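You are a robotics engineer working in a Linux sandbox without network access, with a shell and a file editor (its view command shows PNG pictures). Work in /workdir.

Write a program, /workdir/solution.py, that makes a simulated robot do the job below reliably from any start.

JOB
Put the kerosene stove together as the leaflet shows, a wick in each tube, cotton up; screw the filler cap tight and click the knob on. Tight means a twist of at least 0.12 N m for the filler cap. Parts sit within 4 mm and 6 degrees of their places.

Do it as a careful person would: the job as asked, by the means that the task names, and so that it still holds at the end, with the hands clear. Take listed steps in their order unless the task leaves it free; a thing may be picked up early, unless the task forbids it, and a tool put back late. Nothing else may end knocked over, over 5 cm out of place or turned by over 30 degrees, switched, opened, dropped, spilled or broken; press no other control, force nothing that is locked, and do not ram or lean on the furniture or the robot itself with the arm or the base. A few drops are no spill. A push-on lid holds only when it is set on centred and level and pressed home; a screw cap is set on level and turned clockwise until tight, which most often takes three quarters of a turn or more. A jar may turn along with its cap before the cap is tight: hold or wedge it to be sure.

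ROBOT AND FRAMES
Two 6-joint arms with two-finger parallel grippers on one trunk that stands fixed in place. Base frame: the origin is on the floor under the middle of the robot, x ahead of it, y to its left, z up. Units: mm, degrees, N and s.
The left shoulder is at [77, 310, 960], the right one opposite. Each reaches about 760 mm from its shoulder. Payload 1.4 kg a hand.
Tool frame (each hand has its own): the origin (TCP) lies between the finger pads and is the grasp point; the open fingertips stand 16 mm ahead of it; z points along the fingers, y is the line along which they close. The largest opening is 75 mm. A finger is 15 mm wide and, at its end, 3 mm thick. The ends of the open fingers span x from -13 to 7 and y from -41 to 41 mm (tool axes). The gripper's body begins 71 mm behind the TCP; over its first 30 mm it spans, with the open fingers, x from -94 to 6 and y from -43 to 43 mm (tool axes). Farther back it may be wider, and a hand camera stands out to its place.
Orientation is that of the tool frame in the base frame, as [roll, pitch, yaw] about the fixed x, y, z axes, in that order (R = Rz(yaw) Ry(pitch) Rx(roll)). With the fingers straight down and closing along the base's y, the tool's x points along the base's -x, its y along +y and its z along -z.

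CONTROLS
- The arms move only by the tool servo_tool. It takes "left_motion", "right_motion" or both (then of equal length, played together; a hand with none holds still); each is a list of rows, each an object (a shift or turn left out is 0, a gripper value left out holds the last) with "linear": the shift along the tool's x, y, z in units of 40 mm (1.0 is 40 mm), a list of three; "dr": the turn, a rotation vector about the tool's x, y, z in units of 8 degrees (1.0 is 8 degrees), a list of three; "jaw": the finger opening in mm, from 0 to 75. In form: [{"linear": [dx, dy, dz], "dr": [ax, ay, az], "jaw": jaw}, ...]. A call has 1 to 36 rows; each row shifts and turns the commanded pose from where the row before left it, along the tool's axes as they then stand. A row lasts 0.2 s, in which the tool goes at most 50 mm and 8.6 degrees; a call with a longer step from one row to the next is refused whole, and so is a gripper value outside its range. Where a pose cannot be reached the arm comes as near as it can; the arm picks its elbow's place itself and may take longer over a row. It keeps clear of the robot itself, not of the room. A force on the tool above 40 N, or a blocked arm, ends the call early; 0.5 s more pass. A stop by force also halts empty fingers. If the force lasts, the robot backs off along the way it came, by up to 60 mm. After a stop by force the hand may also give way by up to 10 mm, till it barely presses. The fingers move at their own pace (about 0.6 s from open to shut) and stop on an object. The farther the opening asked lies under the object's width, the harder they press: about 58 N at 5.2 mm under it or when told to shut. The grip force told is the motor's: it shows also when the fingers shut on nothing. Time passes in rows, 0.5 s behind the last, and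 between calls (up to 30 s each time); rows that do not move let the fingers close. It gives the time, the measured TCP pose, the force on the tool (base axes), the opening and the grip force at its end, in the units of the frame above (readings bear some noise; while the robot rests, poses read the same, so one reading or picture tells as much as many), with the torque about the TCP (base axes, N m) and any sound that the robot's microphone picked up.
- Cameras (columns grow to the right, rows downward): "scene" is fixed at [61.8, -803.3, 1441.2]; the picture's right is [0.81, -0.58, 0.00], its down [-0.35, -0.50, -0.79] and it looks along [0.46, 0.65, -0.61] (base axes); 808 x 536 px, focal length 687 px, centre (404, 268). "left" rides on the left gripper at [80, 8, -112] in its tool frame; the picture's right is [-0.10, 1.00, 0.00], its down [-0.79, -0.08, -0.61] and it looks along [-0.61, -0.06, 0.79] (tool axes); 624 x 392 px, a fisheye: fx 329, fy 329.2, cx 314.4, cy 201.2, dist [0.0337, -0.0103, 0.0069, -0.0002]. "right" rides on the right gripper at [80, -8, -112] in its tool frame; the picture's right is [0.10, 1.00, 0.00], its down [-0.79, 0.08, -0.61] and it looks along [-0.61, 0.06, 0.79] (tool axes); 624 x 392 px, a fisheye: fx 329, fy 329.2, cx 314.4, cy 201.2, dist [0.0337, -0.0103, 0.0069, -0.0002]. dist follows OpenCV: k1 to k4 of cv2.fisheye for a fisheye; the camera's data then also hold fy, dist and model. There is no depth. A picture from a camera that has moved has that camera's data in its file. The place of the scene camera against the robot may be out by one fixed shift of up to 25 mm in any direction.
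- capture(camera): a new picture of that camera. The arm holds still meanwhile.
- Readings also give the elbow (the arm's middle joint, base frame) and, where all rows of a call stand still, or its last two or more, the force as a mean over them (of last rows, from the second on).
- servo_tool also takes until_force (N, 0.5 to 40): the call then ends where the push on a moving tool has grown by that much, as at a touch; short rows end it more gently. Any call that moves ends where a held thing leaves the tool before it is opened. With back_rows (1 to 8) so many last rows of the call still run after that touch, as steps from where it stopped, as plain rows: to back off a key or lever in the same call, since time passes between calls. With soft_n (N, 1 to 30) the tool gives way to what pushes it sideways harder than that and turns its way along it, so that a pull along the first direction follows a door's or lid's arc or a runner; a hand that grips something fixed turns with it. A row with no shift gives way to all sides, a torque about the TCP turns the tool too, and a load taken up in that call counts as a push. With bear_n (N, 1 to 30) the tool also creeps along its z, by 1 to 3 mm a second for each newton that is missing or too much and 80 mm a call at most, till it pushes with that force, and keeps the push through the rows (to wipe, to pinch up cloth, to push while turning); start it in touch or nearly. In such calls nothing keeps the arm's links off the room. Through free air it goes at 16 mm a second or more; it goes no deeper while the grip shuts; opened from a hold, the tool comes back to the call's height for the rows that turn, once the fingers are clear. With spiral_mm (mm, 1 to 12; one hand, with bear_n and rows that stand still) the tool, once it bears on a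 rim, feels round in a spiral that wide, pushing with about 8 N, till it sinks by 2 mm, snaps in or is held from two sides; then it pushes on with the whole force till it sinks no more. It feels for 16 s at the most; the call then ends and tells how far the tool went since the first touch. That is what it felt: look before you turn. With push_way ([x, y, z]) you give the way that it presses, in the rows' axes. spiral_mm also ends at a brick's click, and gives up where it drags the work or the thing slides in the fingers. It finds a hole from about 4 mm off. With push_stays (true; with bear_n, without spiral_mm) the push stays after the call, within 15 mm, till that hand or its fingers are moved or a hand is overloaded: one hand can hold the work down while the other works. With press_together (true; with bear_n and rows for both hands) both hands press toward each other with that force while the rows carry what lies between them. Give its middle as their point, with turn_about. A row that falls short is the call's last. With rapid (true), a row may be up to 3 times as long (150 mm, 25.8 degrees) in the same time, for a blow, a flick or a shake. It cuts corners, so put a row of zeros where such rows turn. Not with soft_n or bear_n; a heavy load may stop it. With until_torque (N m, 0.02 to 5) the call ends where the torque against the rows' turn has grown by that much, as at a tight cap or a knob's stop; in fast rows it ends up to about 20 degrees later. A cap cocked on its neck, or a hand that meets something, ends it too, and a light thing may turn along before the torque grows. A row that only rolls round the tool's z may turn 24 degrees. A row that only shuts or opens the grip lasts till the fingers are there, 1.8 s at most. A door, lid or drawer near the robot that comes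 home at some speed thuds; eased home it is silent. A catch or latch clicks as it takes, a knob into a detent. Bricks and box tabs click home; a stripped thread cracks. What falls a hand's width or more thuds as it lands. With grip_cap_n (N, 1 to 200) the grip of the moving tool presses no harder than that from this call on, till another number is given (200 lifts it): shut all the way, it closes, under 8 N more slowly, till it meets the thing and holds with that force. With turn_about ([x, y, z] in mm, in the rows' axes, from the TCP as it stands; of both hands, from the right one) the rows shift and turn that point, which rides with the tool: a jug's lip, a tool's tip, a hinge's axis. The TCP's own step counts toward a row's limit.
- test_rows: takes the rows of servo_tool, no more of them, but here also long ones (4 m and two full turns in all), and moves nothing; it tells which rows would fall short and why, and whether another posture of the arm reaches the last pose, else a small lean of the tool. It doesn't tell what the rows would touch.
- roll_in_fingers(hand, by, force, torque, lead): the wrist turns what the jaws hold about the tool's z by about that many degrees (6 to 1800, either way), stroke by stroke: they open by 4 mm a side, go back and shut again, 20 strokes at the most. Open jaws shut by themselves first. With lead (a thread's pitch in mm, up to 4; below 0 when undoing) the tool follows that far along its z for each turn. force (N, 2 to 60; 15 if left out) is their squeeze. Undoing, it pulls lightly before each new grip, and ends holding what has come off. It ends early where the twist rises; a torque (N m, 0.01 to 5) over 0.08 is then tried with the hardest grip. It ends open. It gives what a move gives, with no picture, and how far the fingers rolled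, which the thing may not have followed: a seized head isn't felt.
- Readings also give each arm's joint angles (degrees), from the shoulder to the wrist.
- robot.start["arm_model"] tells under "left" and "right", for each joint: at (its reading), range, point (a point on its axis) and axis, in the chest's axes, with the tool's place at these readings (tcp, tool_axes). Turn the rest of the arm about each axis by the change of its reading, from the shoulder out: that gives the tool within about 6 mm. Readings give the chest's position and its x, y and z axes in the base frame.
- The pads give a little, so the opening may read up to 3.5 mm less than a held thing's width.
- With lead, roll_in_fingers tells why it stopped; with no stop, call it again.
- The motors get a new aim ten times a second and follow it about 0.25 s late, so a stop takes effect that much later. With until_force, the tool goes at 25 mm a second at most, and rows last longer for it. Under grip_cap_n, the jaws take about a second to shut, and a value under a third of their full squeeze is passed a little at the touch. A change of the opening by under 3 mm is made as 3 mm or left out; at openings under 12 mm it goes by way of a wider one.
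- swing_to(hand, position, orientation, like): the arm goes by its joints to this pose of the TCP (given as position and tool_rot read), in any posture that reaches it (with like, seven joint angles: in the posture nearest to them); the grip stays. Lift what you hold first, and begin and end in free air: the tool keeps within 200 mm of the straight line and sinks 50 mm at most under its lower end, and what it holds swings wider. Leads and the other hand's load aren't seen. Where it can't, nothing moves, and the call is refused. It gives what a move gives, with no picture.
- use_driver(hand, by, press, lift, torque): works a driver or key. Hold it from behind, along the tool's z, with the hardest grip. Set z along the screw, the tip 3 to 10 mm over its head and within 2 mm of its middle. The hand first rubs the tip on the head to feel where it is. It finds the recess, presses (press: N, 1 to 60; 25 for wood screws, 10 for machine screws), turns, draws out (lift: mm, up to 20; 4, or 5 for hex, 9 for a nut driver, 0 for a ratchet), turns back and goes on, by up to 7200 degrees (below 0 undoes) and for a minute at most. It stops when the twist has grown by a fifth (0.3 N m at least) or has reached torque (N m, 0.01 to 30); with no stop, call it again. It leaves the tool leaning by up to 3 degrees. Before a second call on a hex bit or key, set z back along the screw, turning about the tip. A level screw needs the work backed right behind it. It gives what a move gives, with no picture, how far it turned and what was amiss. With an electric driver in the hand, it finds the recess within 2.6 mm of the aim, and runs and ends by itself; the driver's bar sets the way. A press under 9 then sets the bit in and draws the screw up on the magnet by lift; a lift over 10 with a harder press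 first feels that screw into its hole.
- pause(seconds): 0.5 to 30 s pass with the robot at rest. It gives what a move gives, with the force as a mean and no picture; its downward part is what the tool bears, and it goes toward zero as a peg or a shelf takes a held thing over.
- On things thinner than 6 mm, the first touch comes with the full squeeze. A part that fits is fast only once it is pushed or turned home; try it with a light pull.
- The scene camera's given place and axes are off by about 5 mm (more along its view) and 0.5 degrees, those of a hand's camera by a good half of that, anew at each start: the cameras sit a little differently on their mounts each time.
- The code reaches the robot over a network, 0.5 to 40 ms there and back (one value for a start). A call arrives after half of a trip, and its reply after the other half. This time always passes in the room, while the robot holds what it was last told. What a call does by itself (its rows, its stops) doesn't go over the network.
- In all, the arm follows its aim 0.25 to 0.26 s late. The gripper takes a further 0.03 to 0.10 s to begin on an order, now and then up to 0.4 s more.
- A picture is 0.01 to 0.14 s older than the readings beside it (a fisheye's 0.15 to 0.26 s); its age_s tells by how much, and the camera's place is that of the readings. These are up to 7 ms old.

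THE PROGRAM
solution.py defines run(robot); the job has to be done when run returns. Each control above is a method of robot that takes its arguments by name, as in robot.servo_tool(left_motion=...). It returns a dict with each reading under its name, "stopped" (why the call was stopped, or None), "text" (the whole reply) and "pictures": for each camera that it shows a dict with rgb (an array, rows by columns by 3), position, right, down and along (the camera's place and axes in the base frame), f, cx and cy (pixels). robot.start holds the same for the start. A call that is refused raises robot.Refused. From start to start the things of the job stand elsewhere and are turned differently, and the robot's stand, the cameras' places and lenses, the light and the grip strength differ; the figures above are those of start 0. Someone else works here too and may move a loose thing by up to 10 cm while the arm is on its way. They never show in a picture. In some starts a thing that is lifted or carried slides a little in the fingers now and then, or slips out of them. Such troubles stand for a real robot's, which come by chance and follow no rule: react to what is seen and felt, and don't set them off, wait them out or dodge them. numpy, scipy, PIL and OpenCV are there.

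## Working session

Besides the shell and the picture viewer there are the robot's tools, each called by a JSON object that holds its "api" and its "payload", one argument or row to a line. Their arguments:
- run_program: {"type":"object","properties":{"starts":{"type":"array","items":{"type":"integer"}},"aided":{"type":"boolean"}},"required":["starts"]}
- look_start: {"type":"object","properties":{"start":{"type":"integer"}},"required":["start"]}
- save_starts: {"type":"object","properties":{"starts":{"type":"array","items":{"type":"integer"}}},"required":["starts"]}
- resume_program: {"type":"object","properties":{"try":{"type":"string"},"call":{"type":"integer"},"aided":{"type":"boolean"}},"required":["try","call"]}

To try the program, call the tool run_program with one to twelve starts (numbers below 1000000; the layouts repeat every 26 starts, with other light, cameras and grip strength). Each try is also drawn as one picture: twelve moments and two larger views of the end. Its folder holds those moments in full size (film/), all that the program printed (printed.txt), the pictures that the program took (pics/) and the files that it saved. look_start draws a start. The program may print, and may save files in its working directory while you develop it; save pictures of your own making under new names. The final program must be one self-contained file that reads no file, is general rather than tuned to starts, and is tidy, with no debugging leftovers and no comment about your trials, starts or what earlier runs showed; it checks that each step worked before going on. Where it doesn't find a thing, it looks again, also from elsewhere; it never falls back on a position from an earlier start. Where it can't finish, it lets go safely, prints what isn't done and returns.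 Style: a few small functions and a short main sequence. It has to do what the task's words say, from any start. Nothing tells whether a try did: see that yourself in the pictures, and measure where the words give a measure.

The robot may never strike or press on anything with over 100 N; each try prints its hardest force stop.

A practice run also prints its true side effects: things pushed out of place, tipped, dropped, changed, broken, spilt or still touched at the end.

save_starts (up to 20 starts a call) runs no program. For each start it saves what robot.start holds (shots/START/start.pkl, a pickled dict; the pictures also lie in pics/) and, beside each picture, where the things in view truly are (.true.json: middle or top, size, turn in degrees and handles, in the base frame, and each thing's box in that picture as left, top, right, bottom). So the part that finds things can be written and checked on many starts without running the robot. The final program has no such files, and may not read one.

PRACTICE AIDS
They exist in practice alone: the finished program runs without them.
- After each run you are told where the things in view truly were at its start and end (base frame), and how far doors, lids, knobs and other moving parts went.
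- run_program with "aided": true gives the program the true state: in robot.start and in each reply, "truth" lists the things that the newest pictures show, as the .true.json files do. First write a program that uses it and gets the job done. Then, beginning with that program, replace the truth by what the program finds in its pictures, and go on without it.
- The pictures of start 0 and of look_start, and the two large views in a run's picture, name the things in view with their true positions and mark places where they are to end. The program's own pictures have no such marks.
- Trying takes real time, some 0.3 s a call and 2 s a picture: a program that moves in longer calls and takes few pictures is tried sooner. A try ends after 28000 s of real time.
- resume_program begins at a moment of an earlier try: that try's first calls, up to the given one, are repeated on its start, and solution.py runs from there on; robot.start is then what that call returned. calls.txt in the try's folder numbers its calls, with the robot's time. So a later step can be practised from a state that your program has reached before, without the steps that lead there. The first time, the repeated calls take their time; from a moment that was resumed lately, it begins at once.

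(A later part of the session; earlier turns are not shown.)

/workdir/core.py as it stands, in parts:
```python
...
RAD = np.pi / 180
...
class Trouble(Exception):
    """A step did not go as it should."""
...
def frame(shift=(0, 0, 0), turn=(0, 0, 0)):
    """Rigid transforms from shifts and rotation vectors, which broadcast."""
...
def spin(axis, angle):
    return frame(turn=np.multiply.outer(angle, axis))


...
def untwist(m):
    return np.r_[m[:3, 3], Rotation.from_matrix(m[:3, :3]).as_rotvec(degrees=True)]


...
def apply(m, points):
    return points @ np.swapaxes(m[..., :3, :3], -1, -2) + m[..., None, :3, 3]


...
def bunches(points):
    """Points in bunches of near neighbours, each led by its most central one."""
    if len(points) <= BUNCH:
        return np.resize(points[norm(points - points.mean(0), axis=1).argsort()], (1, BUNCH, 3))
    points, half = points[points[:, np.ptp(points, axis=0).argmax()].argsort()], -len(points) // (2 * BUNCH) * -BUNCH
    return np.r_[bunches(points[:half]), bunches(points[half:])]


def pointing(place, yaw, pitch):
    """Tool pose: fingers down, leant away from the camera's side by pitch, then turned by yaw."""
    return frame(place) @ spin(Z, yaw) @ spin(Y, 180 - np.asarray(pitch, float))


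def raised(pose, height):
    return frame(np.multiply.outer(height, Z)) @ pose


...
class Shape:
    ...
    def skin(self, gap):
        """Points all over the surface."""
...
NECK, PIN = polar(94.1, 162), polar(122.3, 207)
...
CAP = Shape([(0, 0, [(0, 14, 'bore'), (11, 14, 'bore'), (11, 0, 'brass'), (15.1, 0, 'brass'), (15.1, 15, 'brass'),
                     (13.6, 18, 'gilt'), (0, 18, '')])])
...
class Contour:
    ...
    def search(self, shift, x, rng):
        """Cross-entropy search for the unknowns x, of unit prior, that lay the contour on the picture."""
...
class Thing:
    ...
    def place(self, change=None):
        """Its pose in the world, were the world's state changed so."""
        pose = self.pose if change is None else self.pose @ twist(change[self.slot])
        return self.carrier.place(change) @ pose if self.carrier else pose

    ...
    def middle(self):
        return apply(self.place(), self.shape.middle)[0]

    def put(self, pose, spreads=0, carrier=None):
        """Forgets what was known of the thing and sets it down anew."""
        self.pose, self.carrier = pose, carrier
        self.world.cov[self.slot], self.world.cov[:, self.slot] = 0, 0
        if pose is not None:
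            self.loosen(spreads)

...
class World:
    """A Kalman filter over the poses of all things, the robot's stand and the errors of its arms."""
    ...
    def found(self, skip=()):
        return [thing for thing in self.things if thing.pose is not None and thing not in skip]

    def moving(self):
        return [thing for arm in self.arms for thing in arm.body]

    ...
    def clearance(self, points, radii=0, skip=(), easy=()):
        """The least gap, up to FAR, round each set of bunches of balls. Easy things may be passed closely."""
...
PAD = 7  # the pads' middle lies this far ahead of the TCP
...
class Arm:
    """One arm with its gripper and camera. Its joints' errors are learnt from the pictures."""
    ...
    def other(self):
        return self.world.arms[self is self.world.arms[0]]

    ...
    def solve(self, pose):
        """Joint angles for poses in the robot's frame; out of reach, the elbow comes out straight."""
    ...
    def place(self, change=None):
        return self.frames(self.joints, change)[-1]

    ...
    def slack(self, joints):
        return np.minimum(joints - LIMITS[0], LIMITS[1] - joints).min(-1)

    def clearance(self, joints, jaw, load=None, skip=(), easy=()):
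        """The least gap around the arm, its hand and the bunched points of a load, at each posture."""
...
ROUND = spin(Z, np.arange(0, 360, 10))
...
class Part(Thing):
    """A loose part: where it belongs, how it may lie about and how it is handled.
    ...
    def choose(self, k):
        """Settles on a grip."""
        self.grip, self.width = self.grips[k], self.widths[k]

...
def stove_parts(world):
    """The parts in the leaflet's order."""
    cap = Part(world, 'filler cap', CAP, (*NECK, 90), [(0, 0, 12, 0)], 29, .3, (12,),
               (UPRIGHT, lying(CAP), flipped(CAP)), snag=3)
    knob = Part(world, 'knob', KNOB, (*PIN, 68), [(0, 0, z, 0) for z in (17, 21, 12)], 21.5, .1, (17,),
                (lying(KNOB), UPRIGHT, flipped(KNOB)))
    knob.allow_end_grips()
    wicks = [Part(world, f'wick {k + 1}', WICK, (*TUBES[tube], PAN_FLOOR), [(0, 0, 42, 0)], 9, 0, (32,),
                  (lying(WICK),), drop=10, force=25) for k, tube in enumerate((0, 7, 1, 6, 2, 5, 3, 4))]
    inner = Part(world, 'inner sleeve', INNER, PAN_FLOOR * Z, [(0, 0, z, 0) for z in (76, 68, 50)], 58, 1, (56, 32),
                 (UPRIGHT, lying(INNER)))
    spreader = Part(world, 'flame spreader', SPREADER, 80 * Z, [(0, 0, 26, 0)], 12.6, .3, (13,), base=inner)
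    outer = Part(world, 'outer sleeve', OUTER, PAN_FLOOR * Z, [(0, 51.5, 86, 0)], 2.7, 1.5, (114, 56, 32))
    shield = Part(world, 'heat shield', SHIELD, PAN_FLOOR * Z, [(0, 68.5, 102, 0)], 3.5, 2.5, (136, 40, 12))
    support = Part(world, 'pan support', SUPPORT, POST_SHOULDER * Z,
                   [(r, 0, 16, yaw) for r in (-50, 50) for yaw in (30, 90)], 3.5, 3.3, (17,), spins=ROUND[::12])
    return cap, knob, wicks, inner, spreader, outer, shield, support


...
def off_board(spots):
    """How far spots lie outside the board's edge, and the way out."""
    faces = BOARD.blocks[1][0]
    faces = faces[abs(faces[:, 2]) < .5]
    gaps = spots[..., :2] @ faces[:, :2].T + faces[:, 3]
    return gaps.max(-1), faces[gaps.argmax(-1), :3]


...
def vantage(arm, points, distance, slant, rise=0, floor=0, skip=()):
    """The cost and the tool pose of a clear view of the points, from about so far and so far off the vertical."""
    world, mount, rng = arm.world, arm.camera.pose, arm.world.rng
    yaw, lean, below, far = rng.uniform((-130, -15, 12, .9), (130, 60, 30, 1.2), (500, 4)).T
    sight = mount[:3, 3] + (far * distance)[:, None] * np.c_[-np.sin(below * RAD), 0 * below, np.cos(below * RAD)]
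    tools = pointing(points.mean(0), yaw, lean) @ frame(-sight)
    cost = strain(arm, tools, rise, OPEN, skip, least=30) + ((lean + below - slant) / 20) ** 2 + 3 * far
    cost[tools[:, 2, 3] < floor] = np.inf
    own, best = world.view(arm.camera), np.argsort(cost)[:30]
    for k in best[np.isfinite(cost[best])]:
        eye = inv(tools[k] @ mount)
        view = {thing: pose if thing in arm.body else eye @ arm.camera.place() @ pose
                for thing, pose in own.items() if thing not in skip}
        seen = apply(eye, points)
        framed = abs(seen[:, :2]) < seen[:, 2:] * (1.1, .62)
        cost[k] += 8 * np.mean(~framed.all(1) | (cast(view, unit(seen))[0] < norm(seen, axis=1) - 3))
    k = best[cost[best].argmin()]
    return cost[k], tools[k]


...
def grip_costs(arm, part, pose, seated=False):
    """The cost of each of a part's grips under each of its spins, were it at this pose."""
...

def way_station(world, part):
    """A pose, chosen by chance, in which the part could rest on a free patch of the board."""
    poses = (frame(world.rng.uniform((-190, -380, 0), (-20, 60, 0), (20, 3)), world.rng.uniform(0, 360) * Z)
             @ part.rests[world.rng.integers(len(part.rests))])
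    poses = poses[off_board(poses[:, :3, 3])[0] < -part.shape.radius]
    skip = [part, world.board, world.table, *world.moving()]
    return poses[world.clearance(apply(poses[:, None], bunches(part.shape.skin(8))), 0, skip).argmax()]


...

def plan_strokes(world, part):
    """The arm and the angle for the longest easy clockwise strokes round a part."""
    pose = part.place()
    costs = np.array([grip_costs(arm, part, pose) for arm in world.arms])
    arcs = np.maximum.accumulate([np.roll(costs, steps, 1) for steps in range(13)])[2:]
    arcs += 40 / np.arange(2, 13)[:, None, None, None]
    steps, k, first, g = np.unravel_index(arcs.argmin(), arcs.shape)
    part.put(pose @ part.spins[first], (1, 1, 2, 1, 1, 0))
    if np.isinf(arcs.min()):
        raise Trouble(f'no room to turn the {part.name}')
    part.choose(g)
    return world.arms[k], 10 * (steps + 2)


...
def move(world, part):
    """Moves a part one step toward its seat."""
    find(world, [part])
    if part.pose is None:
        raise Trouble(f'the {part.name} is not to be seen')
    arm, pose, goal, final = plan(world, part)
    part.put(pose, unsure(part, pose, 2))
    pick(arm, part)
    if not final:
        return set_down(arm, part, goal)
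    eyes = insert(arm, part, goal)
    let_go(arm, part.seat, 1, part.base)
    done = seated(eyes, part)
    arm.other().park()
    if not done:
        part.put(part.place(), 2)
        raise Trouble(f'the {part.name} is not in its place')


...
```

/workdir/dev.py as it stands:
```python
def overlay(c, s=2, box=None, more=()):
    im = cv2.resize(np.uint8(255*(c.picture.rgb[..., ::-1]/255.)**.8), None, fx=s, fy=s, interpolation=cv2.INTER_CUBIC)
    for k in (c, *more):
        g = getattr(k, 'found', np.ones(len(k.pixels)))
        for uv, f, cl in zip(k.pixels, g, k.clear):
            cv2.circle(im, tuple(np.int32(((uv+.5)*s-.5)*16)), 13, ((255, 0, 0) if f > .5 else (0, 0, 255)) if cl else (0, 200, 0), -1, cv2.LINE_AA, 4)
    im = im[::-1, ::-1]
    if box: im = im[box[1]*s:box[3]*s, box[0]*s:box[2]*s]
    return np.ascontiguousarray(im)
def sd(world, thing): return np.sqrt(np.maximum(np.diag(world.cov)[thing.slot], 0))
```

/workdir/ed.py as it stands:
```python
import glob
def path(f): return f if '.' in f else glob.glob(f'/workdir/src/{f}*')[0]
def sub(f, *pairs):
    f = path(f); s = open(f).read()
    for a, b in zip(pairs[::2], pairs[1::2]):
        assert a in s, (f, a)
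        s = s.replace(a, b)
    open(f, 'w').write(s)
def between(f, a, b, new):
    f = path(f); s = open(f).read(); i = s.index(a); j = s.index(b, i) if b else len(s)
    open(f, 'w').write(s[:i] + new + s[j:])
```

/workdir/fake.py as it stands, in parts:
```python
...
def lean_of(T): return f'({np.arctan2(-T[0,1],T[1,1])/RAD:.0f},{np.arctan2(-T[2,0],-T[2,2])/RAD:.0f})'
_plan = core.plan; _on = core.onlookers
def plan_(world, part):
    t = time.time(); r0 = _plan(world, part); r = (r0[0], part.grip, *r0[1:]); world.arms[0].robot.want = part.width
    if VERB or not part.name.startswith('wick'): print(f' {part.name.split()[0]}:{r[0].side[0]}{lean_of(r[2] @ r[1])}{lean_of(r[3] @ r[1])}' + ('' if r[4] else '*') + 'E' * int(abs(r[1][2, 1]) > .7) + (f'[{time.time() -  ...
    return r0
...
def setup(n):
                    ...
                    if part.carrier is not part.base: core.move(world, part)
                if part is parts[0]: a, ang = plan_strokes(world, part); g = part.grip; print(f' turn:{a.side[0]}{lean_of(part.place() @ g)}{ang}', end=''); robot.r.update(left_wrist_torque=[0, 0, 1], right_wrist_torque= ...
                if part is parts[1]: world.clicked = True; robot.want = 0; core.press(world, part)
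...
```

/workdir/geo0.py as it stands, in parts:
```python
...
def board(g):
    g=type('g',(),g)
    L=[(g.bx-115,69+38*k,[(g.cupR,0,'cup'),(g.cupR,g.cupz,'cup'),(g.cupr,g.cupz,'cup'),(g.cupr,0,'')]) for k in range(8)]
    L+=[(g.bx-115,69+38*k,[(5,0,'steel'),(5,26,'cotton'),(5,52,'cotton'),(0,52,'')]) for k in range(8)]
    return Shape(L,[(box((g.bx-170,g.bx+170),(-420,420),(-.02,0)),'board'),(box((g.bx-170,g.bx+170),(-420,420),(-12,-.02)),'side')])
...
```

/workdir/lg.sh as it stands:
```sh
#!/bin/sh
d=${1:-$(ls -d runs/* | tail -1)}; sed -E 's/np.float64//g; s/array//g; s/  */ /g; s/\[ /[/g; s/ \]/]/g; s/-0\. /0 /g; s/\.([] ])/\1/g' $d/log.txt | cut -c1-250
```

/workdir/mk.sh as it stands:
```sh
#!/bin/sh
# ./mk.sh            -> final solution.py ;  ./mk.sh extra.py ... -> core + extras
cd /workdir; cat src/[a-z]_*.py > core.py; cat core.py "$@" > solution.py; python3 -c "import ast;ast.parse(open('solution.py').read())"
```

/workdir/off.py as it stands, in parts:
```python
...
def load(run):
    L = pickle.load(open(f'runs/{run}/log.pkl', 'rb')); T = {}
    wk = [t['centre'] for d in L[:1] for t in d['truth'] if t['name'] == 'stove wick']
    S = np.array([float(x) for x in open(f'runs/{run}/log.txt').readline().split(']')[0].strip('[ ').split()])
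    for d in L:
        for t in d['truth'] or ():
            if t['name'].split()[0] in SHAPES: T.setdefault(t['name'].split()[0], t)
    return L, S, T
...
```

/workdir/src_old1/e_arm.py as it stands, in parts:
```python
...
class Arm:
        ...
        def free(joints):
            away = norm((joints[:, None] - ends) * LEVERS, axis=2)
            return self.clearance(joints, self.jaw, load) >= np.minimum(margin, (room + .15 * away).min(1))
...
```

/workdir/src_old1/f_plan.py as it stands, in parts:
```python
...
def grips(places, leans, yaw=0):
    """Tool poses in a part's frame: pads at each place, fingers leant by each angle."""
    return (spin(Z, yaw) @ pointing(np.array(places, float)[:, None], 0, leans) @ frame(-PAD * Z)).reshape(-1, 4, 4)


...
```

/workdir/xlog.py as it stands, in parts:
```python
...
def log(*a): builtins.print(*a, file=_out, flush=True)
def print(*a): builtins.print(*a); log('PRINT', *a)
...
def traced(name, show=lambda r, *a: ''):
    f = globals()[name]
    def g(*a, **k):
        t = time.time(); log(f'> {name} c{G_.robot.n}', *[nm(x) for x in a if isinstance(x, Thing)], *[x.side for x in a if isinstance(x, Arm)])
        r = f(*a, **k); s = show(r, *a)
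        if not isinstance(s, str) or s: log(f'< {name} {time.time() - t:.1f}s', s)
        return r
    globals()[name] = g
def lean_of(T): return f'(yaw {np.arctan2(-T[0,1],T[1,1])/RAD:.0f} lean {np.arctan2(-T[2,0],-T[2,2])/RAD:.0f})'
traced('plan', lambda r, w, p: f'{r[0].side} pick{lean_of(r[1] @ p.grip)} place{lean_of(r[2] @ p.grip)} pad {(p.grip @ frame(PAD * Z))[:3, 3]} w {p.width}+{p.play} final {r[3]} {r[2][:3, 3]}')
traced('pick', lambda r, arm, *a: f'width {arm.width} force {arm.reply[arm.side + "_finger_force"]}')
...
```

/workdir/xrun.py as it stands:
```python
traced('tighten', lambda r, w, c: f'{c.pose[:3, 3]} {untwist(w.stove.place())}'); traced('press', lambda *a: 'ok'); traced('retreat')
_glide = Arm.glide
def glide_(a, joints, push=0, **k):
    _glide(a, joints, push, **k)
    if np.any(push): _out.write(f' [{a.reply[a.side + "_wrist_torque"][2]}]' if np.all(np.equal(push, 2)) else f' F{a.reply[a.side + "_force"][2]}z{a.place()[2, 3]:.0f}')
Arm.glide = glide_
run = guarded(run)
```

```bash
cd /workdir && export OMP_NUM_THREADS=1; cat > t40.py <<'E'
from fake import *
import fake
def on_(arm, part, goal):
    reach = part.shape.rings[:, 2].max()
    rings = np.array([part.place(), raised(goal, part.stages[-1])])[:, None] @ ROUND[::3]
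    points = apply(rings, np.array([(reach + 2, 0, 0), (reach + 2, 0, 12)])).reshape(-1, 3)
    print('\n   ', end='')
    for d in (280, 280, 340, 400):
        c, pose = vantage(arm.other(), points, d + reach / 2, 60, part.stages[0] + 15)
        print(f' d{d}: {c:.1f}{lean_of(pose)}', end='')
    return [arm]
core.onlookers = on_
for n in sys.argv[1:]:
    print(n, end=':'); robot, world, parts = setup(n)
    for part in parts[:2]:
        try:
            for _ in range(4):
                if part.carrier is not part.base: core.move(world, part)
        except Trouble as e: print(e)
    print()
E
python3 t40.py 5 13 21 > /tmp/f1.txt & python3 t40.py 1 24 0 > /tmp/f2.txt; wait; cat /tmp/f[12].txt
```

```text
5: filler:r(17,10)(-20,10)
    d280: 7.0(-87,47) d280: 6.9(-70,49) d340: 6.1(-71,43) d400: 6.4(-74,36) knob:l(80,-29)(-50,60)
    d280: 6.7(77,42) d280: 6.7(73,47) d340: 6.5(68,41) d400: 7.2(3,34)
13: filler:r(-18,-12)(150,-40)
    d280: inf(51,37) d280: inf(-10,6) d340: 10.2(-86,59) d400: 9.5(-72,45) knob:r(-117,40)(140,-50)
    d280: inf(64,52) d280: inf(-17,54) d340: 9.7(-96,42) d400: 9.7(-88,55)
21: filler:r(-65,10)(-20,10)
    d280: 6.8(-67,47) d280: 6.7(-71,43) d340: 6.5(-65,40) d400: 6.7(-77,41) knob:r(-31,29)(140,-60)
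    d280: 14.7(-114,55) d280: inf(-121,48) d340: 8.9(-108,44) d400: 9.0(-106,53)
1: filler:l(-75,10)(-40,10)
    d280: 6.6(59,37) d280: 6.8(62,37) d340: 5.9(67,48) d400: 6.5(62,48) knob:r(174,10)(41,10)*[12s] knob:r(41,30)(140,-60)
    d280: inf(-36,-5) d280: inf(89,-2) d340: 12.2(-102,52) d400: 10.1(-89,56)
24: filler:r(18,-3)(140,-30)
    d280: inf(51,37) d280: inf(-10,6) d340: 8.8(-86,59) d400: 8.8(-72,45) knob:r(-4,-10)(5,-10)*[24s] knob:r(-45,-40)(9,50)*[23s] knob:r(-81,-10)(4,0)*E[10s] knob:r(94,-30)(80,60)
    d280: 5.7(-73,50) d280: 5.6(-72,46) d340: 5.7(-72,38) d400: 6.0(-67,40)
0: filler:r(21,20)(-20,20)
    d280: 6.9(-64,48) d280: 6.4(-71,50) d340: 6.0(-71,43) d400: 6.3(-74,36) knob:r(-77,29)(-90,-60)[4s]
    d280: 5.9(-63,48) d280: 5.9(-64,39) d340: 5.9(-59,57) d400: 6.1(-81,48)
```

View /workdir/shots/14/pics/000_scene.png

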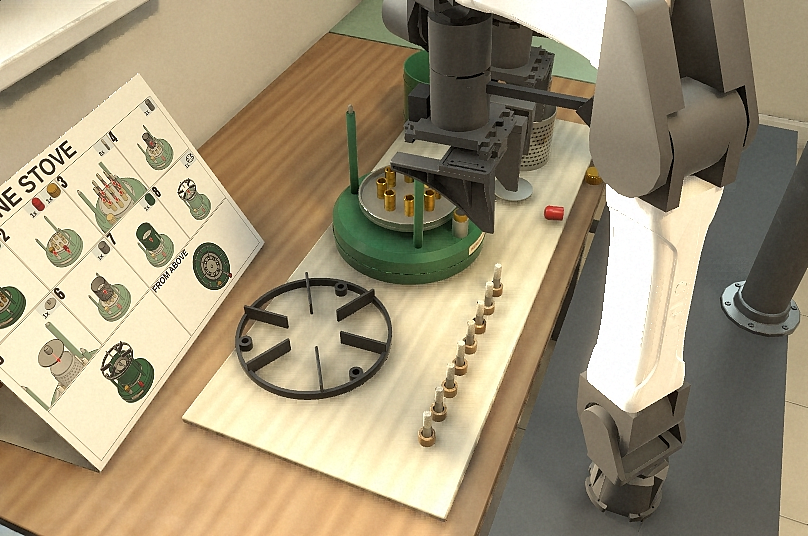

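View /workdir/shots/18/pics/000_scene.png

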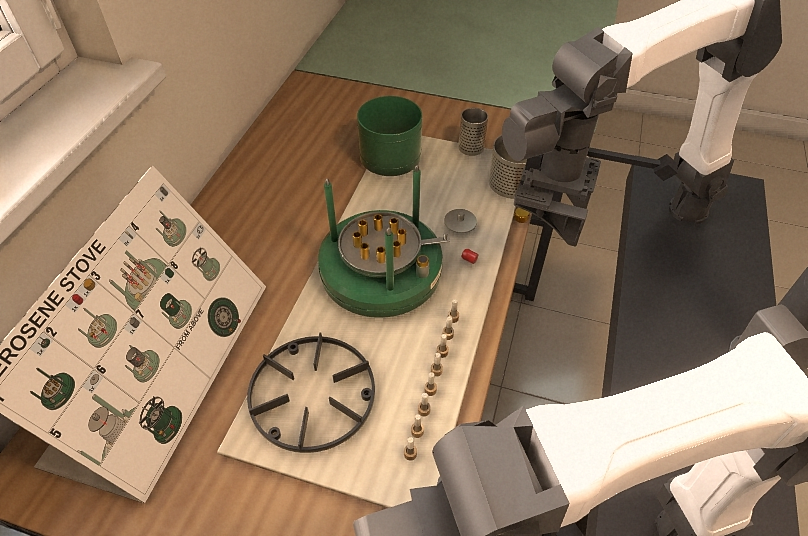

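```bash
cd /workdir && export OMP_NUM_THREADS=1; python3 - <<'E'
from ed import *
between('g_plan','def way_station','def plan_strokes','''def way_stations(world, part, blocked):
    """Poses, chosen by chance, in which the part could rest on free patches of the board, away from a blocked part."""
    spots, turns = world.rng.normal((-110, -150, 0), (70, 160, 0), (300, 3)), world.rng.uniform(0, 360, (300, 1)) * Z
    poses = frame(spots, turns) @ world.rng.choice(part.rests, 300)
    poses = poses[(off_board(spots)[0] < -part.shape.radius) & (not blocked or norm(spots - blocked.middle(), axis=1) > 190)]
    skip = [part, world.board, world.table, *world.moving()]
    gaps = world.clearance(apply(poses[:, None], bunches(part.shape.skin(8))), 0, skip)
    return [poses[k] for k in np.argsort(-gaps)[:8] if gaps[k] > 15]


def plan(world, part, blocked=None):
    """The next move of a part toward its seat: the arm, the part's poses at both ends, and whether it is the last.

    Where no grip serves at both ends, or where the part only has to make room for a blocked one,
    the way leads over other resting poses on the board."""
    start = part.place()
    for part.play in (16, 8):
        poses, options = [start, part.base.place() @ part.seat], []
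        for patience in range(22, 60, 6):
            options += [[grip_costs(arm, part, pose, k == 1) for arm in world.arms]
                        for k, pose in enumerate(poses) if k >= len(options)]
            costs = np.min(options, 2)
            moves = (costs[:, None] + costs).reshape(len(poses), len(poses), -1)
            moves[1, 0] += np.inf if blocked else 0
            total, before = dijkstra(moves.min(2) + 6, indices=1, return_predecessors=True)
            if total[0] < patience:
                to = before[0]
                k, g = np.unravel_index(moves[0, to].argmin(), costs.shape[1:])
                part.choose(g)
                return world.arms[k], *(poses[i] @ part.spins[options[i][k][:, g].argmin()] for i in (0, to)), to == 1
            poses += way_stations(world, part, blocked) if np.isfinite(costs[0]).any() else []
    part.put(start, 1)


def neighbour(world, part):
    """The loose part, wicks aside, that lies nearest to this one."""
    loose = [other for other in world.found([part]) if isinstance(other, Part) and other.weight and not other.carrier]
    return min(loose, key=lambda other: norm(other.middle() - part.middle()) - other.shape.radius, default=part)


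''')
sub('g_plan',"(130, 60, 30, 1.2), (500, 4))","(130, 60, 30, 1.45), (700, 4))","** 2 + 3 * far","** 2 + 4 * far")
sub('h_move','''    """Moves a part one step toward its seat."""''','''    """Moves a part one step toward its seat or, if no hand can get at it, its neighbour out of the way."""''',
'''    arm, pose, goal, final = plan(world, part)
''','''    step = plan(world, part)
    if not step:
        blocked, part = part, neighbour(world, part)
        step = plan(world, part, blocked)
    if not step:
        raise Trouble(f'no grip for the {blocked.name}')
    arm, pose, goal, final = step
''')
sub('e_parts',"[(0, 0, 12, 0)], 29","[(0, 0, 12, 0), (0, 0, 14, 0)], 29")
sub('fake.py',"def plan_(world, part):\n    t = time.time(); r0 = _plan(world, part); r =","def plan_(world, part, *a):\n    t = time.time(); r0 = _plan(world, part, *a)\n    if not r0: return print(' none', end='')\n    r =",
"""print(f' turn:{a.side[0]}{lean_of(part.place() @ g)}{ang}', end='')""","""print(f' turn:{a.side[0]}{lean_of(part.place() @ g)}{ang}z{(g @ frame(PAD * Z))[2, 3]:.0f}', end='')""",
"('' if r[4] else '*')","('' if r[4] else '*' + str(r[3][:2, 3].round()))")
sub('xlog.py',"traced('plan', lambda r, w, p: f'","traced('plan', lambda r, w, p, *a: 'none' if not r else f'")
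E
./mk.sh dev.py xlog.py xrun.py; (timeout 560 python3 fake.py 14 0 1 2 3 4 5 6 7 8 9 10 11 12 > /tmp/f1.txt 2>&1 & timeout 560 python3 fake.py 18 13 15 16 17 19 20 21 22 23 24 25 > /tmp/f2.txt 2>&1; wait); cat /tmp/f1.txt /tmp/f2.txt | sed -E 's/ flame:.* \| / | /' 
```

```text
14: none outer:r(-25,20)(12,20)*[  15. -196.] none | 61s 242 calls
0: filler:r(21,20)(-20,20) turn:r(80,40)120z12 knob:r(-77,29)(-90,-60)[5s] inner:r(-8,40)(-0,40) | 21s 218 calls
1: filler:l(-75,10)(-40,10) turn:r(100,40)120z12 knob:r(174,10)(116,10)*[-112. -168.][18s] knob:r(116,30)(150,-60)[7s] inner:r(-11,30)(40,30) | 45s 240 calls
2: filler:l(-21,20)(-40,20) turn:r(90,40)120z12 knob:r(88,1)(110,0)*[ -14. -268.][9s] knob:r(-70,30)(140,-60) inner:r(-28,30)(30,30) | 30s 231 calls
3: filler:l(-53,20)(-40,20) turn:r(90,40)120z12 knob:r(100,-30)(43,60)*[-188.  -95.][40s] knob:r(-47,10)(16,0)*[-187. -211.]E[11s] knob:r(106,-30)(70,60) inner:r(-17,30)(30,30) | 71s 239 calls
4: filler:r(42,0)(-20,0) turn:r(80,40)120z12 knob:r(50,-0)(84,-0)*[-203. -135.]E[26s] knob:r(-6,0)(-118,0)*[ -22. -280.][10s] knob:r(-118,-30)(-40,60) inner:r(-23,30)(20,30) | 56s 234 calls
5: filler:r(17,10)(-20,10) turn:r(90,40)120z12 knob:l(80,-29)(-80,60) inner:r(4,40)(40,40) | 21s 217 calls
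6: filler:l(-89,20)(-50,20) turn:r(90,40)120z12 knob:r(95,29)(-90,-60) inner:r(-16,20)(40,20) | 25s 221 calls
7: filler:l(-2,0)(-150,0) turn:r(90,40)120z12 knob:r(-23,11)(87,10)*[-154. -296.][11s] knob:r(-93,30)(140,-60) inner:r(68,30)(30,30) | 33s 236 calls
8: filler:l(-127,10)(-40,10) turn:r(90,40)120z12 knob:l(-139,0)(-41,40)*[ -49. -188.]E[25s] knob:r(-41,10)(-16,10)*[ -18. -358.]E[12s] knob:r(-106,30)(140,-60) inner:r(-34,30)(30,30) | 62s 247 calls
9: filler:r(33,10)(-20,10) turn:r(80,40)120z12 knob:r(5,-1)(130,-0)*[-187.  -76.][26s] knob:r(40,10)(-3,10)*[-191.  -97.]E[13s] knob:r(-93,-30)(60,60) inner:r(5,50)(152,-40)*[-148.  184.][8s] inner:r(52,30)(20,30) | 70s 247 calls
10: filler:r(16,10)(-20,10) turn:r(80,40)120z12 knob:r(-0,29)(-100,-60) inner:r(-40,40)(-0,40) | 18s 214 calls
11: filler:r(77,0)(-20,0) turn:r(90,40)120z12 knob:r(93,29)(-90,-60) inner:r(-22,20)(30,20) | 22s 223 calls
18: none outer:r(-17,20)(6,20)*[ -44. -268.] filler:r(-3,20)(-20,20) turn:r(90,40)120z12 knob:r(-17,29)(140,-60) inner:r(-41,40)(40,40) | 20s 227 calls
13: filler:r(-9,-11)(150,-40)!blind turn:r(90,40)120z12 knob:r(-117,40)(140,-50) inner:r(-18,30)(30,30) | 21s 217 calls
15: filler:r(39,10)(-20,10) turn:r(80,40)120z12 knob:r(-59,-21)(-65,-20)*[-171. -351.][19s] knob:r(-65,30)(140,-60) inner:r(-31,20)(20,20) | 40s 229 calls
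16: filler:r(171,23)(80,50) turn:r(90,40)120z12 knob:r(134,-10)(-58,20)*[   6. -306.]E[12s] knob:r(32,30)(140,-60) inner:r(-25,30)(30,30) | 33s 230 calls
17: filler:l(-4,0)(-120,0) turn:r(90,40)110z12 knob:r(85,-29)(80,60) inner:r(10,40)(40,40) | 23s 240 calls
19: filler:r(70,0)(-20,0) turn:r(90,40)120z12 knob:r(84,29)(-80,-60)[6s] inner:r(-25,20)(30,20) | 28s 221 calls
20: filler:l(-58,20)(-40,20) turn:r(90,40)120z12 knob:r(147,-29)(70,60) inner:r(-11,30)(30,30) | 21s 218 calls
21: filler:r(-65,10)(-20,10) turn:r(80,40)120z12 knob:r(-31,29)(140,-60) inner:r(-4,20)(20,20) | 22s 217 calls
22: filler:r(31,20)(-20,20) turn:r(90,40)120z12 knob:r(33,61)(-50,60)*[-187.  -76.][20s] knob:r(-50,-30)(60,60) inner:r(7,50)(150,-40)*[-158.   87.][4s] inner:r(60,40)(40,40) | 45s 239 calls
23: filler:r(106,10)(-20,10) turn:r(80,40)120z12 knob:r(127,-29)(60,60) inner:r(-28,20)(20,20) | 22s 217 calls
24: filler:r(9,-2)(140,-30) turn:r(90,40)120z12 knob:r(106,50)(129,-40)*[-161. -257.][56s]~ knob:r(39,-0)(-96,-0)*[ -65. -216.]E[11s] knob:r(-6,30)(-90,-60) inner:r(6,20)(22,20)*[-166. -251.][20s] inner:r(22,0)(123,0)*[-105. -232.][7s] inner:r(123,-30)(-0,60) | 119s 262 calls
25: filler:r(89,20)(-20,20) turn:r(90,40)120z12 knob:r(86,11)(-120,10)*[ -34. -360.][21s] knob:r(60,30)(-100,-60) inner:r(1,20)(78,20)*[-169.  102.][27s] inner:l(78,-30)(-0,60) | 72s 246 calls
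```

```bash
cd /workdir && export OMP_NUM_THREADS=1; head -1 /tmp/f1.txt; python3 - <<'E'
from ed import *
sub('g_plan',"(-110, -150, 0), (70, 160, 0)","(-140, -150, 0), (65, 150, 0)","world.rng.choice(part.rests, 300)","world.rng.choice(part.rests[:2], 300)")
E
./mk.sh dev.py xlog.py xrun.py; cat > t39.py <<'E'
from fake import *
for n in sys.argv[1:]:
    robot, world, parts = setup(n); cap = parts[0]; start = cap.place()
    for t in [None, world.stand, *parts[1:2], *parts[10:]]:
        if t: pose = t.pose; 
        if t is world.stand: t.berth = 0
        elif t: t.put(None)
        o = []
        for cap.play in (16, 8):
          for arm in world.arms:
            a = grip_costs(arm, cap, start); b = grip_costs(arm, cap, cap.base.place() @ cap.seat, True); s = a.min(0) + b.min(0); g = s.argmin()
            o.append(f'{arm.side[0]}{cap.play} {s.min():.1f} {np.isfinite(a).sum()} ' + (lean_of(start @ cap.spins[a[:, g].argmin()] @ cap.grips[g]) if np.isfinite(s.min()) else ''))
        print(n, t and getattr(t, 'name', 'stand'), ' | '.join(o))
        if t is world.stand: t.berth = 12
E
python3 t39.py 14
```

```text
14: none outer:r(-25,20)(12,20)*[  15. -196.] none flame:r(-0,10)(64,10)*[-173.  -57.] none knob:r(107,20)(113,30)*[ -88. -118.]E[21s] none inner:r(-33,20)(32,20)*[-89. 154.][5s] ##filler cap: no room to turn the filler cap knob:r(23,30)(-100,-60) inner:r(32,20)(30,20) flame:r(74,20)(30,20) outer:r(-18,30)(40,30) heat:r(-7,30)(50,30) pan:l(3,30)(-30,30) | 61s 242 calls
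14 None l16 inf 0  | r16 inf 0  | l8 inf 0  | r8 inf 0 
14 stand l16 inf 0  | r16 inf 0  | l8 inf 0  | r8 inf 0 
14 knob l16 inf 0  | r16 inf 0  | l8 inf 0  | r8 inf 0 
14 inner sleeve l16 inf 0  | r16 inf 0  | l8 inf 0  | r8 inf 0 
14 flame spreader l16 inf 0  | r16 inf 0  | l8 inf 0  | r8 inf 0 
14 outer sleeve l16 inf 0  | r16 inf 0  | l8 inf 0  | r8 inf 0 
14 heat shield l16 inf 0  | r16 inf 0  | l8 inf 0  | r8 inf 0 
14 pan support l16 inf 0  | r16 inf 0  | l8 inf 0  | r8 inf 0 
```

```bash
cd /workdir && export OMP_NUM_THREADS=1; cat > t39.py <<'E'
from fake import *
for n in sys.argv[1:]:
    robot, world, parts = setup(n); cap = parts[0]; start = cap.place(); parts[12].put(None)
    for berth in (12, 6):
      world.stand.berth = berth
      for pad in [(0,0,14,0),(0,0,16,0),(3,0,12,0),(-3,0,12,0),(3,0,14,0),(-3,0,14,0),(-3,0,16,0)]:
        c = Part(world, 'c', CAP, (*NECK, 90), [pad], 29, .3, (12,)); cap.put(None); o = []
        for c.play in (16, 8):
          for arm in world.arms[1:]:
            a = grip_costs(arm, c, start); b = grip_costs(arm, c, c.base.place() @ c.seat, True); s = a.min(0) + b.min(0); g = s.argmin()
            o.append(f'{arm.side[0]}{c.play} {s.min():.1f} {a.min():.1f} {np.isfinite(a).sum()} ' + (lean_of(start @ c.spins[a[:, g].argmin()] @ c.grips[g]) if np.isfinite(s.min()) else ''))
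        c.put(None); print(n, berth, pad, ' | '.join(o))
E
python3 t39.py 14; grep -l "162" t*.py x*.py | head; grep -h "short by" -r runs/*/log.txt | cut -c1-330 | sort | uniq | head
```

```text
14 12 (0, 0, 14, 0) r16 inf inf 0  | r8 inf inf 0 
14 12 (0, 0, 16, 0) r16 inf inf 0  | r8 inf inf 0 
14 12 (3, 0, 12, 0) r16 inf inf 0  | r8 inf inf 0 
14 12 (-3, 0, 12, 0) r16 inf inf 0  | r8 inf inf 0 
14 12 (3, 0, 14, 0) r16 inf inf 0  | r8 inf inf 0 
14 12 (-3, 0, 14, 0) r16 inf inf 0  | r8 inf inf 0 
14 12 (-3, 0, 16, 0) r16 9.2 5.1 3 (-7,-20) | r8 9.2 5.1 3 (-7,-20)
14 6 (0, 0, 14, 0) r16 inf inf 0  | r8 inf inf 0 
14 6 (0, 0, 16, 0) r16 19.1 15.8 1 (3,-10) | r8 19.1 15.8 1 (3,-10)
14 6 (3, 0, 12, 0) r16 inf inf 0  | r8 inf inf 0 
14 6 (-3, 0, 12, 0) r16 inf inf 0  | r8 inf inf 0 
14 6 (3, 0, 14, 0) r16 inf inf 0  | r8 inf inf 0 
14 6 (-3, 0, 14, 0) r16 19.4 16.0 1 (3,-10) | r8 19.4 16.0 1 (3,-10)
14 6 (-3, 0, 16, 0) r16 9.2 5.1 5 (-7,-20) | r8 9.2 5.1 5 (-7,-20)
   NOTE call 1065 None ["right hand out of reach, approached as far as the arm can: row 15 (row 15: the arm would meet the robot's body; short by 8.0 mm and 3.0 degrees)"]
   NOTE call 1067 None ["right hand out of reach, approached as far as the arm can: row 1 (row 1: the arm would meet the robot's body; short by 12.0 mm and 3.0 degrees)"]
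   NOTE call 1069 None ["right hand out of reach, approached as far as the arm can: row 1 (row 1: the arm would meet the robot's body; short by 11.0 mm and 3.0 degrees)"]
   NOTE call 1071 None ["right hand out of reach, approached as far as the arm can: row 1 (row 1: the arm would meet the robot's body; short by 11.0 mm and 3.0 degrees)"]
   NOTE call 1073 None ["right hand out of reach, approached as far as the arm can: row 1 (row 1: the arm would meet the robot's body; short by 11.0 mm and 3.0 degrees)"]
   NOTE call 1075 None ["right hand out of reach, approached as far as the arm can: row 1 (row 1: the arm would meet the robot's body; short by 11.0 mm and 3.0 degrees)"]
   NOTE call 115 None ['left hand out of reach, approached as far as the arm can: row 29 (row 29: the arm would meet the other arm; short by 5.0 mm and 1.0 degrees)']
   NOTE call 136 None ['right hand out of reach, approached as far as the arm can: row 1 (row 1: joint 4 at its end (1 is at the shoulder); short by 18.0 mm and 6.0 degrees)', "right joints allow a turn about the tool's z of: [10.0, -120.0]"]
   NOTE call 137 None ['right hand out of reach, approached as far as the arm can: row 1 (row 1: joint 4 at its end (1 is at the shoulder); short by 13.0 mm and 6.0 degrees)', "right joints allow a turn about the tool's z of: [10.0, -120.0]"]
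   NOTE call 138 None ['right hand out of reach, approached as far as the arm can: row 1 (row 1: joint 4 at its end (1 is at the shoulder); short by 12.0 mm and 4.0 degrees)', "right joints allow a turn about the tool's z of: [10.0, -120.0]"]
```

```bash
cd /workdir && grep -l "meet the robot's body" runs/*/log.txt; ./lg.sh runs/026_start51 | grep -B12 -m1 "call 1065" | cut -c1-220; grep -n "1065\|1064" runs/026_start51/calls.txt | head; sed -n 1,40p t35.py
```

```text
runs/015_start12/log.txt
runs/015_start25/log.txt
runs/017_start2/log.txt
runs/026_start50/log.txt
runs/026_start51/log.txt
 p346 c1043 l inner sleeve 0.62 0.57 d [-1 0 0.1 0 0.6 0] at [-3.7 4.9 163.4] true[-14.6 2.1 7.6] t179/2
 p347 c1044 right stove 0.48 0.56 [0.9 0.5 -0.5 -0.1 0.2 0.1] [-12.1 0.9 0 0 0 0.8]
 p347 c1044 r inner sleeve 0.75 0.81 d [0.4 0 -0.2 0.1 -0.3 0] at [-4.1 5.3 163.2] true[-14.1 1.6 7.8] t179/2
 p348 c1049 l inner sleeve 0.65 0.61 d [-0.7 0 0.1 0 0.4 0] at [-3.6 4.3 163.4] true[-14.7 2.8 7.6] t179/2
 p349 c1050 r inner sleeve 0.75 0.81 d [0.5 0.1 -0.4 0.1 -0.3 0] at [-3.8 4.8 163] true[-14.4 2.1 8] t179/2
 p350 c1055 l inner sleeve 0.71 0.61 d [-1 0 0.1 0 0.6 0] at [-3.7 3.8 163] true[-14.5 2.2 8] t179/2
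 p351 c1056 r inner sleeve 0.74 0.81 d [0.5 0.1 -0.5 0 -0.3 0] at [-3.5 4.1 162.6] true[-14.6 1.8 8.4] t179/2
 p352 c1058 l inner sleeve 0.61 0.82 d [-2.7 -0.7 6 -0.4 0.7 0] at [10.8 7 170.5] true[-15.1 2.5 0.5] t171/9
 p353 c1059 r inner sleeve 0.74 0.85 d [0 1.1 -0.8 0.6 -0.3 -0.2] at [10.5 7.5 170.1] true[-14.8 1.9 0.9] t171/9
PRINT the inner sleeve does not go in; trying again
> retreat c1060
> set_down c1064 inner sleeve right
 NOTE call 1065 None ["right hand out of reach, approached as far as the arm can: row 15 (row 15: the arm would meet the robot's body; short by 8.0 mm and 3.0 degrees)"]
1064:1064 2427.9 s servo_tool
1065:1065 2431.5 s servo_tool
from rp import *
run=sys.argv[1]; out=[]
w=World(); w.stand.put(frame((-450,0,-752))); w.arms=[Arm(R_,w,s) for s in ('left','right')]; A=dict(zip(('left','right'),w.arms))
def pic(n):
    d,side=raw(run,n); a=A[side]
    cam=frame(d['position']); cam[:3,:3]=np.c_[d['right'],d['down'],d['along']]
    T=twist(untwist(cam@inv(a.mount)))
    a.read({a.side+'_position':T[:3,3],a.side+'_tool_rot':Rotation.from_matrix(T[:3,:3]).as_euler('xyz',degrees=True),a.side+'_gripper_width':75}); return a,Picture(d,a.camera)
for a in w.arms: a.mount=a.camera.pose.copy()
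for n in (1,2): a,p=pic(n); print(w.see(p,a.fingers))
for n in (3,4):
    a,p=pic(n); stand=w.stand.pose; L=sightings(p,STOVE,[UPRIGHT]); print([(round(s,2),spot) for s,spot,_ in L[:4]])
    w.stove.put(UPRIGHT,(1,1,0,0,0,.5))
    for _,spot,_ in L[:2]*2:
        w.stand.put(frame(-spot)@stand,(15,15,5,.2,.2,2)); c=w.match(p,[w.stove,w.board]); print(c.quality,w.stand.place(c.change)[:3,3]); out.append(overlay(c,1))
    w.stand.put(stand); w.stove.put(None)
sheet(out[::2],2,'v/a.png')
```

```bash
cd /workdir && cat > x11.py <<'E'
def run(robot):
    world = World(); world.stand.put(frame()); world.stand.berth = 0
    for t in (world.board, world.table, world.leaflet): t.put(None)
    world.arms = [Arm(robot, world, side) for side in ('left', 'right')]
    arm = world.arms[1]; rng = np.random.default_rng(1); out = open('log.txt', 'w'); n = 0; R = []
    while n < 170:
        T = pointing(rng.uniform((185, -400, 750), (300, 50, 800)), rng.uniform(-130, 170), rng.uniform(-45, 65)) @ spin(X, rng.normal(0, 8))
        up = raised(T, 160); j = arm.solve(np.array([raised(T, h) for h in np.linspace(0, 160, 33)]))
        if arm.slack(j).min() < 3: continue
        g = arm.clearance(j, 45, None, arm.other().body)
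        if not (g[-1] > 35 and -25 < g[0] < 25): continue
        steps = [untwist(inv(arm.reading) @ up)] + [untwist(inv(raised(T, h + 20)) @ raised(T, h)) for h in range(140, -1, -20)]
        rows = [{'linear': (s[:3] / 40).tolist(), 'dr': (s[3:] / 8).tolist(), 'jaw': 45.} for s in steps]
        r = robot.test_rows(right_motion=rows); n += 1
        R.append((T, g, r['text'])); out.write(f'{T[:3,3].round()} {g[::4].round()} {r["text"]}\n')
    import pickle; pickle.dump(R, open('log.pkl', 'wb'))
E
./mk.sh x11.py
```

```text
(no output)
```

{"api": "run_program", "payload": {
  "starts": [14],
  "aided": true
}}

```text
start 14: the program ran to its end; ended at 4 s after 170 calls; force stops 0; side effects: none; picture: runs/029_start14/film.png
truly, at the start (base frame, mm): stove wick middle [275.0, 255.0, 778.0], turned -90.0 degrees; stove wick middle [275.0, 217.0, 778.0], turned -90.0 degrees; stove wick middle [275.0, 179.0, 778.0], turned -90.0 degrees; stove wick middle [275.0, 141.0, 778.0], turned -90.0 degrees; stove wick middle [275.0, 103.0, 778.0], turned -90.0 degrees; stove wick middle [275.0, 65.0, 778.0], turned -90.0 degrees; stove wick middle [275.0, 27.0, 778.0], turned -90.0 degrees; stove wick middle [275.0, -11.0, 778.0], turned -90.0 degrees; inner burner sleeve middle [354.0, -477.0, 796.0], turned -163.0 degrees; outer burner sleeve middle [340.0, -358.0, 800.0], turned -175.0 degrees; heat shield middle [506.0, -406.0, 808.0], turned 123.0 degrees; flame spreader middle [320.0, -245.0, 766.0], turned -90.0 degrees; pan support middle [471.0, 163.0, 765.0], turned -177.0 degrees; filler cap middle [205.0, -349.0, 749.0], turned -37.0 degrees; lever knob middle [242.0, -204.0, 763.0], turned -163.0 degrees; stove tank middle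 [433.0, -80.0, 855.0], turned -90.0 degrees
truly, at the end (base frame, mm): stove wick middle [275.0, 255.0, 778.0], turned -90.0 degrees; stove wick middle [275.0, 217.0, 778.0], turned -90.0 degrees; stove wick middle [275.0, 179.0, 778.0], turned -90.0 degrees; stove wick middle [275.0, 141.0, 778.0], turned -90.0 degrees; stove wick middle [275.0, 103.0, 778.0], turned -90.0 degrees; stove wick middle [275.0, 65.0, 778.0], turned -90.0 degrees; stove wick middle [275.0, 27.0, 778.0], turned -90.0 degrees; stove wick middle [275.0, -11.0, 778.0], turned -90.0 degrees; inner burner sleeve middle [354.0, -477.0, 796.0], turned -163.0 degrees; outer burner sleeve middle [340.0, -358.0, 800.0], turned -175.0 degrees; heat shield middle [506.0, -406.0, 808.0], turned 123.0 degrees; flame spreader middle [320.0, -245.0, 766.0], turned -90.0 degrees; pan support middle [471.0, 163.0, 765.0], turned -177.0 degrees; filler cap middle [205.0, -349.0, 749.0], turned -37.0 degrees; lever knob middle [242.0, -204.0, 763.0], turned -163.0 degrees; stove tank middle [433.0, -80.0, 855.0], turned -90.0 degrees
```

```bash
cd /workdir && head -c 1500 runs/029_start14/log.txt; python3 - <<'E'
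from core import *
import pickle,re
np.set_printoptions(precision=0, suppress=True, linewidth=200)
R=pickle.load(open('runs/029_start14/log.pkl','rb')); hit=[];free=[]
for T,g,t in R:
    m=re.search(r"row (\d+)[^;]*robot's body[^;]*; short by ([\d.]+) mm",t)
    if m:
        r=int(m[1]); h=160-20*(r-1)+float(m[2]); hit.append((np.interp(h,np.linspace(0,160,33),g), r, float(m[2]), *T[:3,3], np.arctan2(-T[0,1],T[1,1])/RAD, np.arctan2(-T[2,0],-T[2,2])/RAD))
    elif 'short' not in t: free.append(g.min())
print(np.array(sorted(hit))); print(np.sort(free))
E
```

```text
[ 208. -282.  788.] [ 3.  2.  5.  9. 16. 23. 35. 43. 43.] right hand would fall short: row 8, 9 (row 8: the arm would meet the robot's body; short by 7.0 mm and 0.0 degrees; no clear posture reaches the last pose from here; it does with the tool turned by [-10.0, 11.0, -2.0] degrees about the base axes)
[194. -15. 793.] [-22. -15.  -5.   1.   7.  22.  42.  50.  50.] right hand would fall short: row 1, 2, 3, 4, 5, 6, 7, 8, 9 (row 1: the arm would meet the other arm; short by 82.0 mm and 112.0 degrees; no clear posture reaches the last pose from here)
[192. -29. 758.] [14. 14. 14. 14. 14. 14. 14. 27. 44.] right hand would fall short: row 1 (row 1: the arm would meet the other arm; short by 10.0 mm and 2.0 degrees; another posture of the arm reaches the last pose)
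[ 188. -199.  769.] [10. 10. 10. 10. 10. 10. 17. 32. 50.] every row is in reach
[196.  33. 788.] [10. 10. 10. 10. 10. 17. 35. 50. 50.] right hand would fall short: row 1, 2 (row 1: the arm would meet the other arm; short by 19.0 mm and 6.0 degrees; another posture of the arm reaches the last pose)
[189. -37. 789.] [-11.  -7.  -3.  -0.   4.  19.  35.  50.  50.] right hand would fall short: row 2, 3, 4, 5, 6, 7, 8, 9 (row 2: the arm would meet the other arm; short by 7.0 mm and 0.0 degrees; no clear posture reaches the last pose from here)
[ 281. -375.  769.] [16. 16. 20. 21. 24. 30. 37. 45. 50.] every row is in reach
[ 209. -338.  799.] [-14.  -6.   7.  12.  19.  27.  37.  39.  39.] right hand would fall short: row 7, 8[[ -17.    7.   19.  215. -172.  788.  -74.    0.]
 [ -17.    7.    5.  220. -255.  780.  -54.   16.]
 [ -15.    8.   22.  232. -303.  794. -113.   -7.]
 [ -14.    8.   18.  259. -290.  785. -109.   -7.]
 [ -14.    7.   15.  233. -346.  778.   67.   34.]
 [ -10.    7.   14.  238. -385.  788.   17.   42.]
 [  -4.    9.   11.  264. -158.  769.  -44.   19.]
 [  -3.    9.    7.  277. -174.  790.  -37.   28.]
 [  -2.    6.   12.  211. -264.  774.  -89.   19.]
 [  -1.    7.    4.  293.  -56.  787.   35.   39.]
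 [  -1.    9.    6.  241. -322.  763.   30.    8.]
 [  -1.    9.   22.  282. -128.  797.  -11.   32.]
 [  -1.    9.    5.  226. -194.  758.  -11.    5.]
 [  -1.    8.    5.  217. -293.  798.   71.    6.]
 [  -0.    6.   15.  216. -379.  755. -106.   29.]
 [  -0.    9.   20.  236. -143.  769.   23.   18.]
 [   1.    5.    8.  209. -263.  769.  102.   31.]
 [   1.    7.   17.  214. -361.  763.   50.   -8.]
 [   3.    5.    6.  187.  -70.  788.  114.   26.]
 [   3.    8.    7.  208. -282.  788.  -47.    8.]
 [   5.    5.   19.  190. -108.  774.  -60.   -4.]
 [   5.    6.   18.  192. -173.  797.  -67.  -30.]
 [   5.    8.   18.  221. -106.  797.  166.   -3.]
 [   5.    7.   10.  207.  -99.  758.  166.   19.]
 [   6.    4.    8.  189. -395.  770.  -99.   -6.]
 [   6.    5.    4.  195. -217.  784.  124.   12.]
 [   6.    8.   20.  211. -294.  794.   82.   14.]
 [   6.    5.   11.  193.  -49.  781.  -52.  -19.]
 [   7.    7.   12.  203.  -59.  766.  -21.   16.]
 [   7.    8.   20.  221. -313.  785.  -92.   35.]
 [   8.    4.    5.  188.   -0.  773.  -23.  -13.]
 [   8.    4.   14.  191. -118.  765.   37.  -17.]
 [   9.    7.   16.  209. -121.  763.  -35.   13.]
 [   9.    6.   21.  209. -209.  786.  100.  -33.]
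 [   9.    4.   10.  205. -395.  762.  -92.  -44.]
 [   9.    8.   19.  235. -268.  786.  122.   -8.]
 [   9.    7.   15.  215.  -50.  776.  146.   20.]
 [  10.    7.   13.  209. -338.  799. -128.   -5.]
 [  10.    6.   10.  230. -176.  759.  115.   -8.]
 [  10.    8.   21.  222. -275.  785.   88.   40.]
 [  10.    7.    5.  215.  -79.  798.   96.   33.]
 [  10.    4.   17.  199. -353.  757.   48.  -34.]
 [  10.    8.    6.  239.  -78.  786.  131.    6.]
 [  10.    7.   11.  218. -106.  786.   60.   21.]
 [  11.    9.   18.  227. -244.  791. -107.    2.]
 [  11.    8.   22.  239. -384.  798. -114.  -22.]
 [  11.    8.    9.  252. -207.  794.  135.  -13.]
 [  11.    9.   20.  215. -290.  765.  -69.   14.]
 [  11.    5.   22.  283. -245.  762.  133.  -37.]
 [  11.    5.   22.  200. -250.  773.   67.   -5.]
 [  12.    8.   11.  209. -185.  796.  -56.  -20.]
 [  12.    9.    9.  234.  -86.  784.  138.   20.]
 [  12.    6.    4.  207.   11.  799.   85.   51.]
 [  12.    6.    9.  204.  -87.  791.   62.   19.]
 [  13.    6.   22.  202. -310.  782.  -46.  -24.]
 [  13.    9.   19.  239. -217.  776.  125.   13.]
 [  13.    6.   10.  231. -319.  785.  102.  -30.]
 [  13.    9.    6.  231. -385.  786. -127.   26.]
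 [  13.    6.   11.  224.  -17.  759.   88.   35.]
 [  14.    6.    4.  215. -395.  795. -121.  -10.]
 [  14.    7.    6.  240. -177.  765.  110.   11.]
 [  14.    6.   20.  206. -383.  788. -109.   26.]
 [  14.    4.   14.  205. -171.  755.   74.   -0.]
 [  14.    6.   17.  204.  -30.  789.  -55.  -13.]
 [  15.    4.    6.  205. -219.  768.   81.    1.]
 [  15.    7.    5.  213. -232.  769.  108.   34.]
 [  15.    4.    4.  211. -332.  756.   83.  -32.]
 [  16.    8.    8.  224. -105.  781.   88.   -1.]
 [  16.    7.   19.  272. -140.  781.  133.   -8.]
 [  16.    9.   21.  250. -195.  785.  111.    4.]
 [  16.    9.   21.  248. -131.  757.  134.   29.]]
[-9. -4. -3. -3. -3. -2. -1.  1.  1.  2.  3.  4.  5.  6.  7.  8.  8.  8.  9.  9.  9.  9. 10. 10. 10. 12. 13. 13. 14. 15. 15. 15. 16. 16. 16. 17. 18. 18. 18. 19. 19. 19. 19. 20. 20. 21. 21. 21. 22.
 22. 22. 22. 22. 23. 24. 25. 25. 25.]
```

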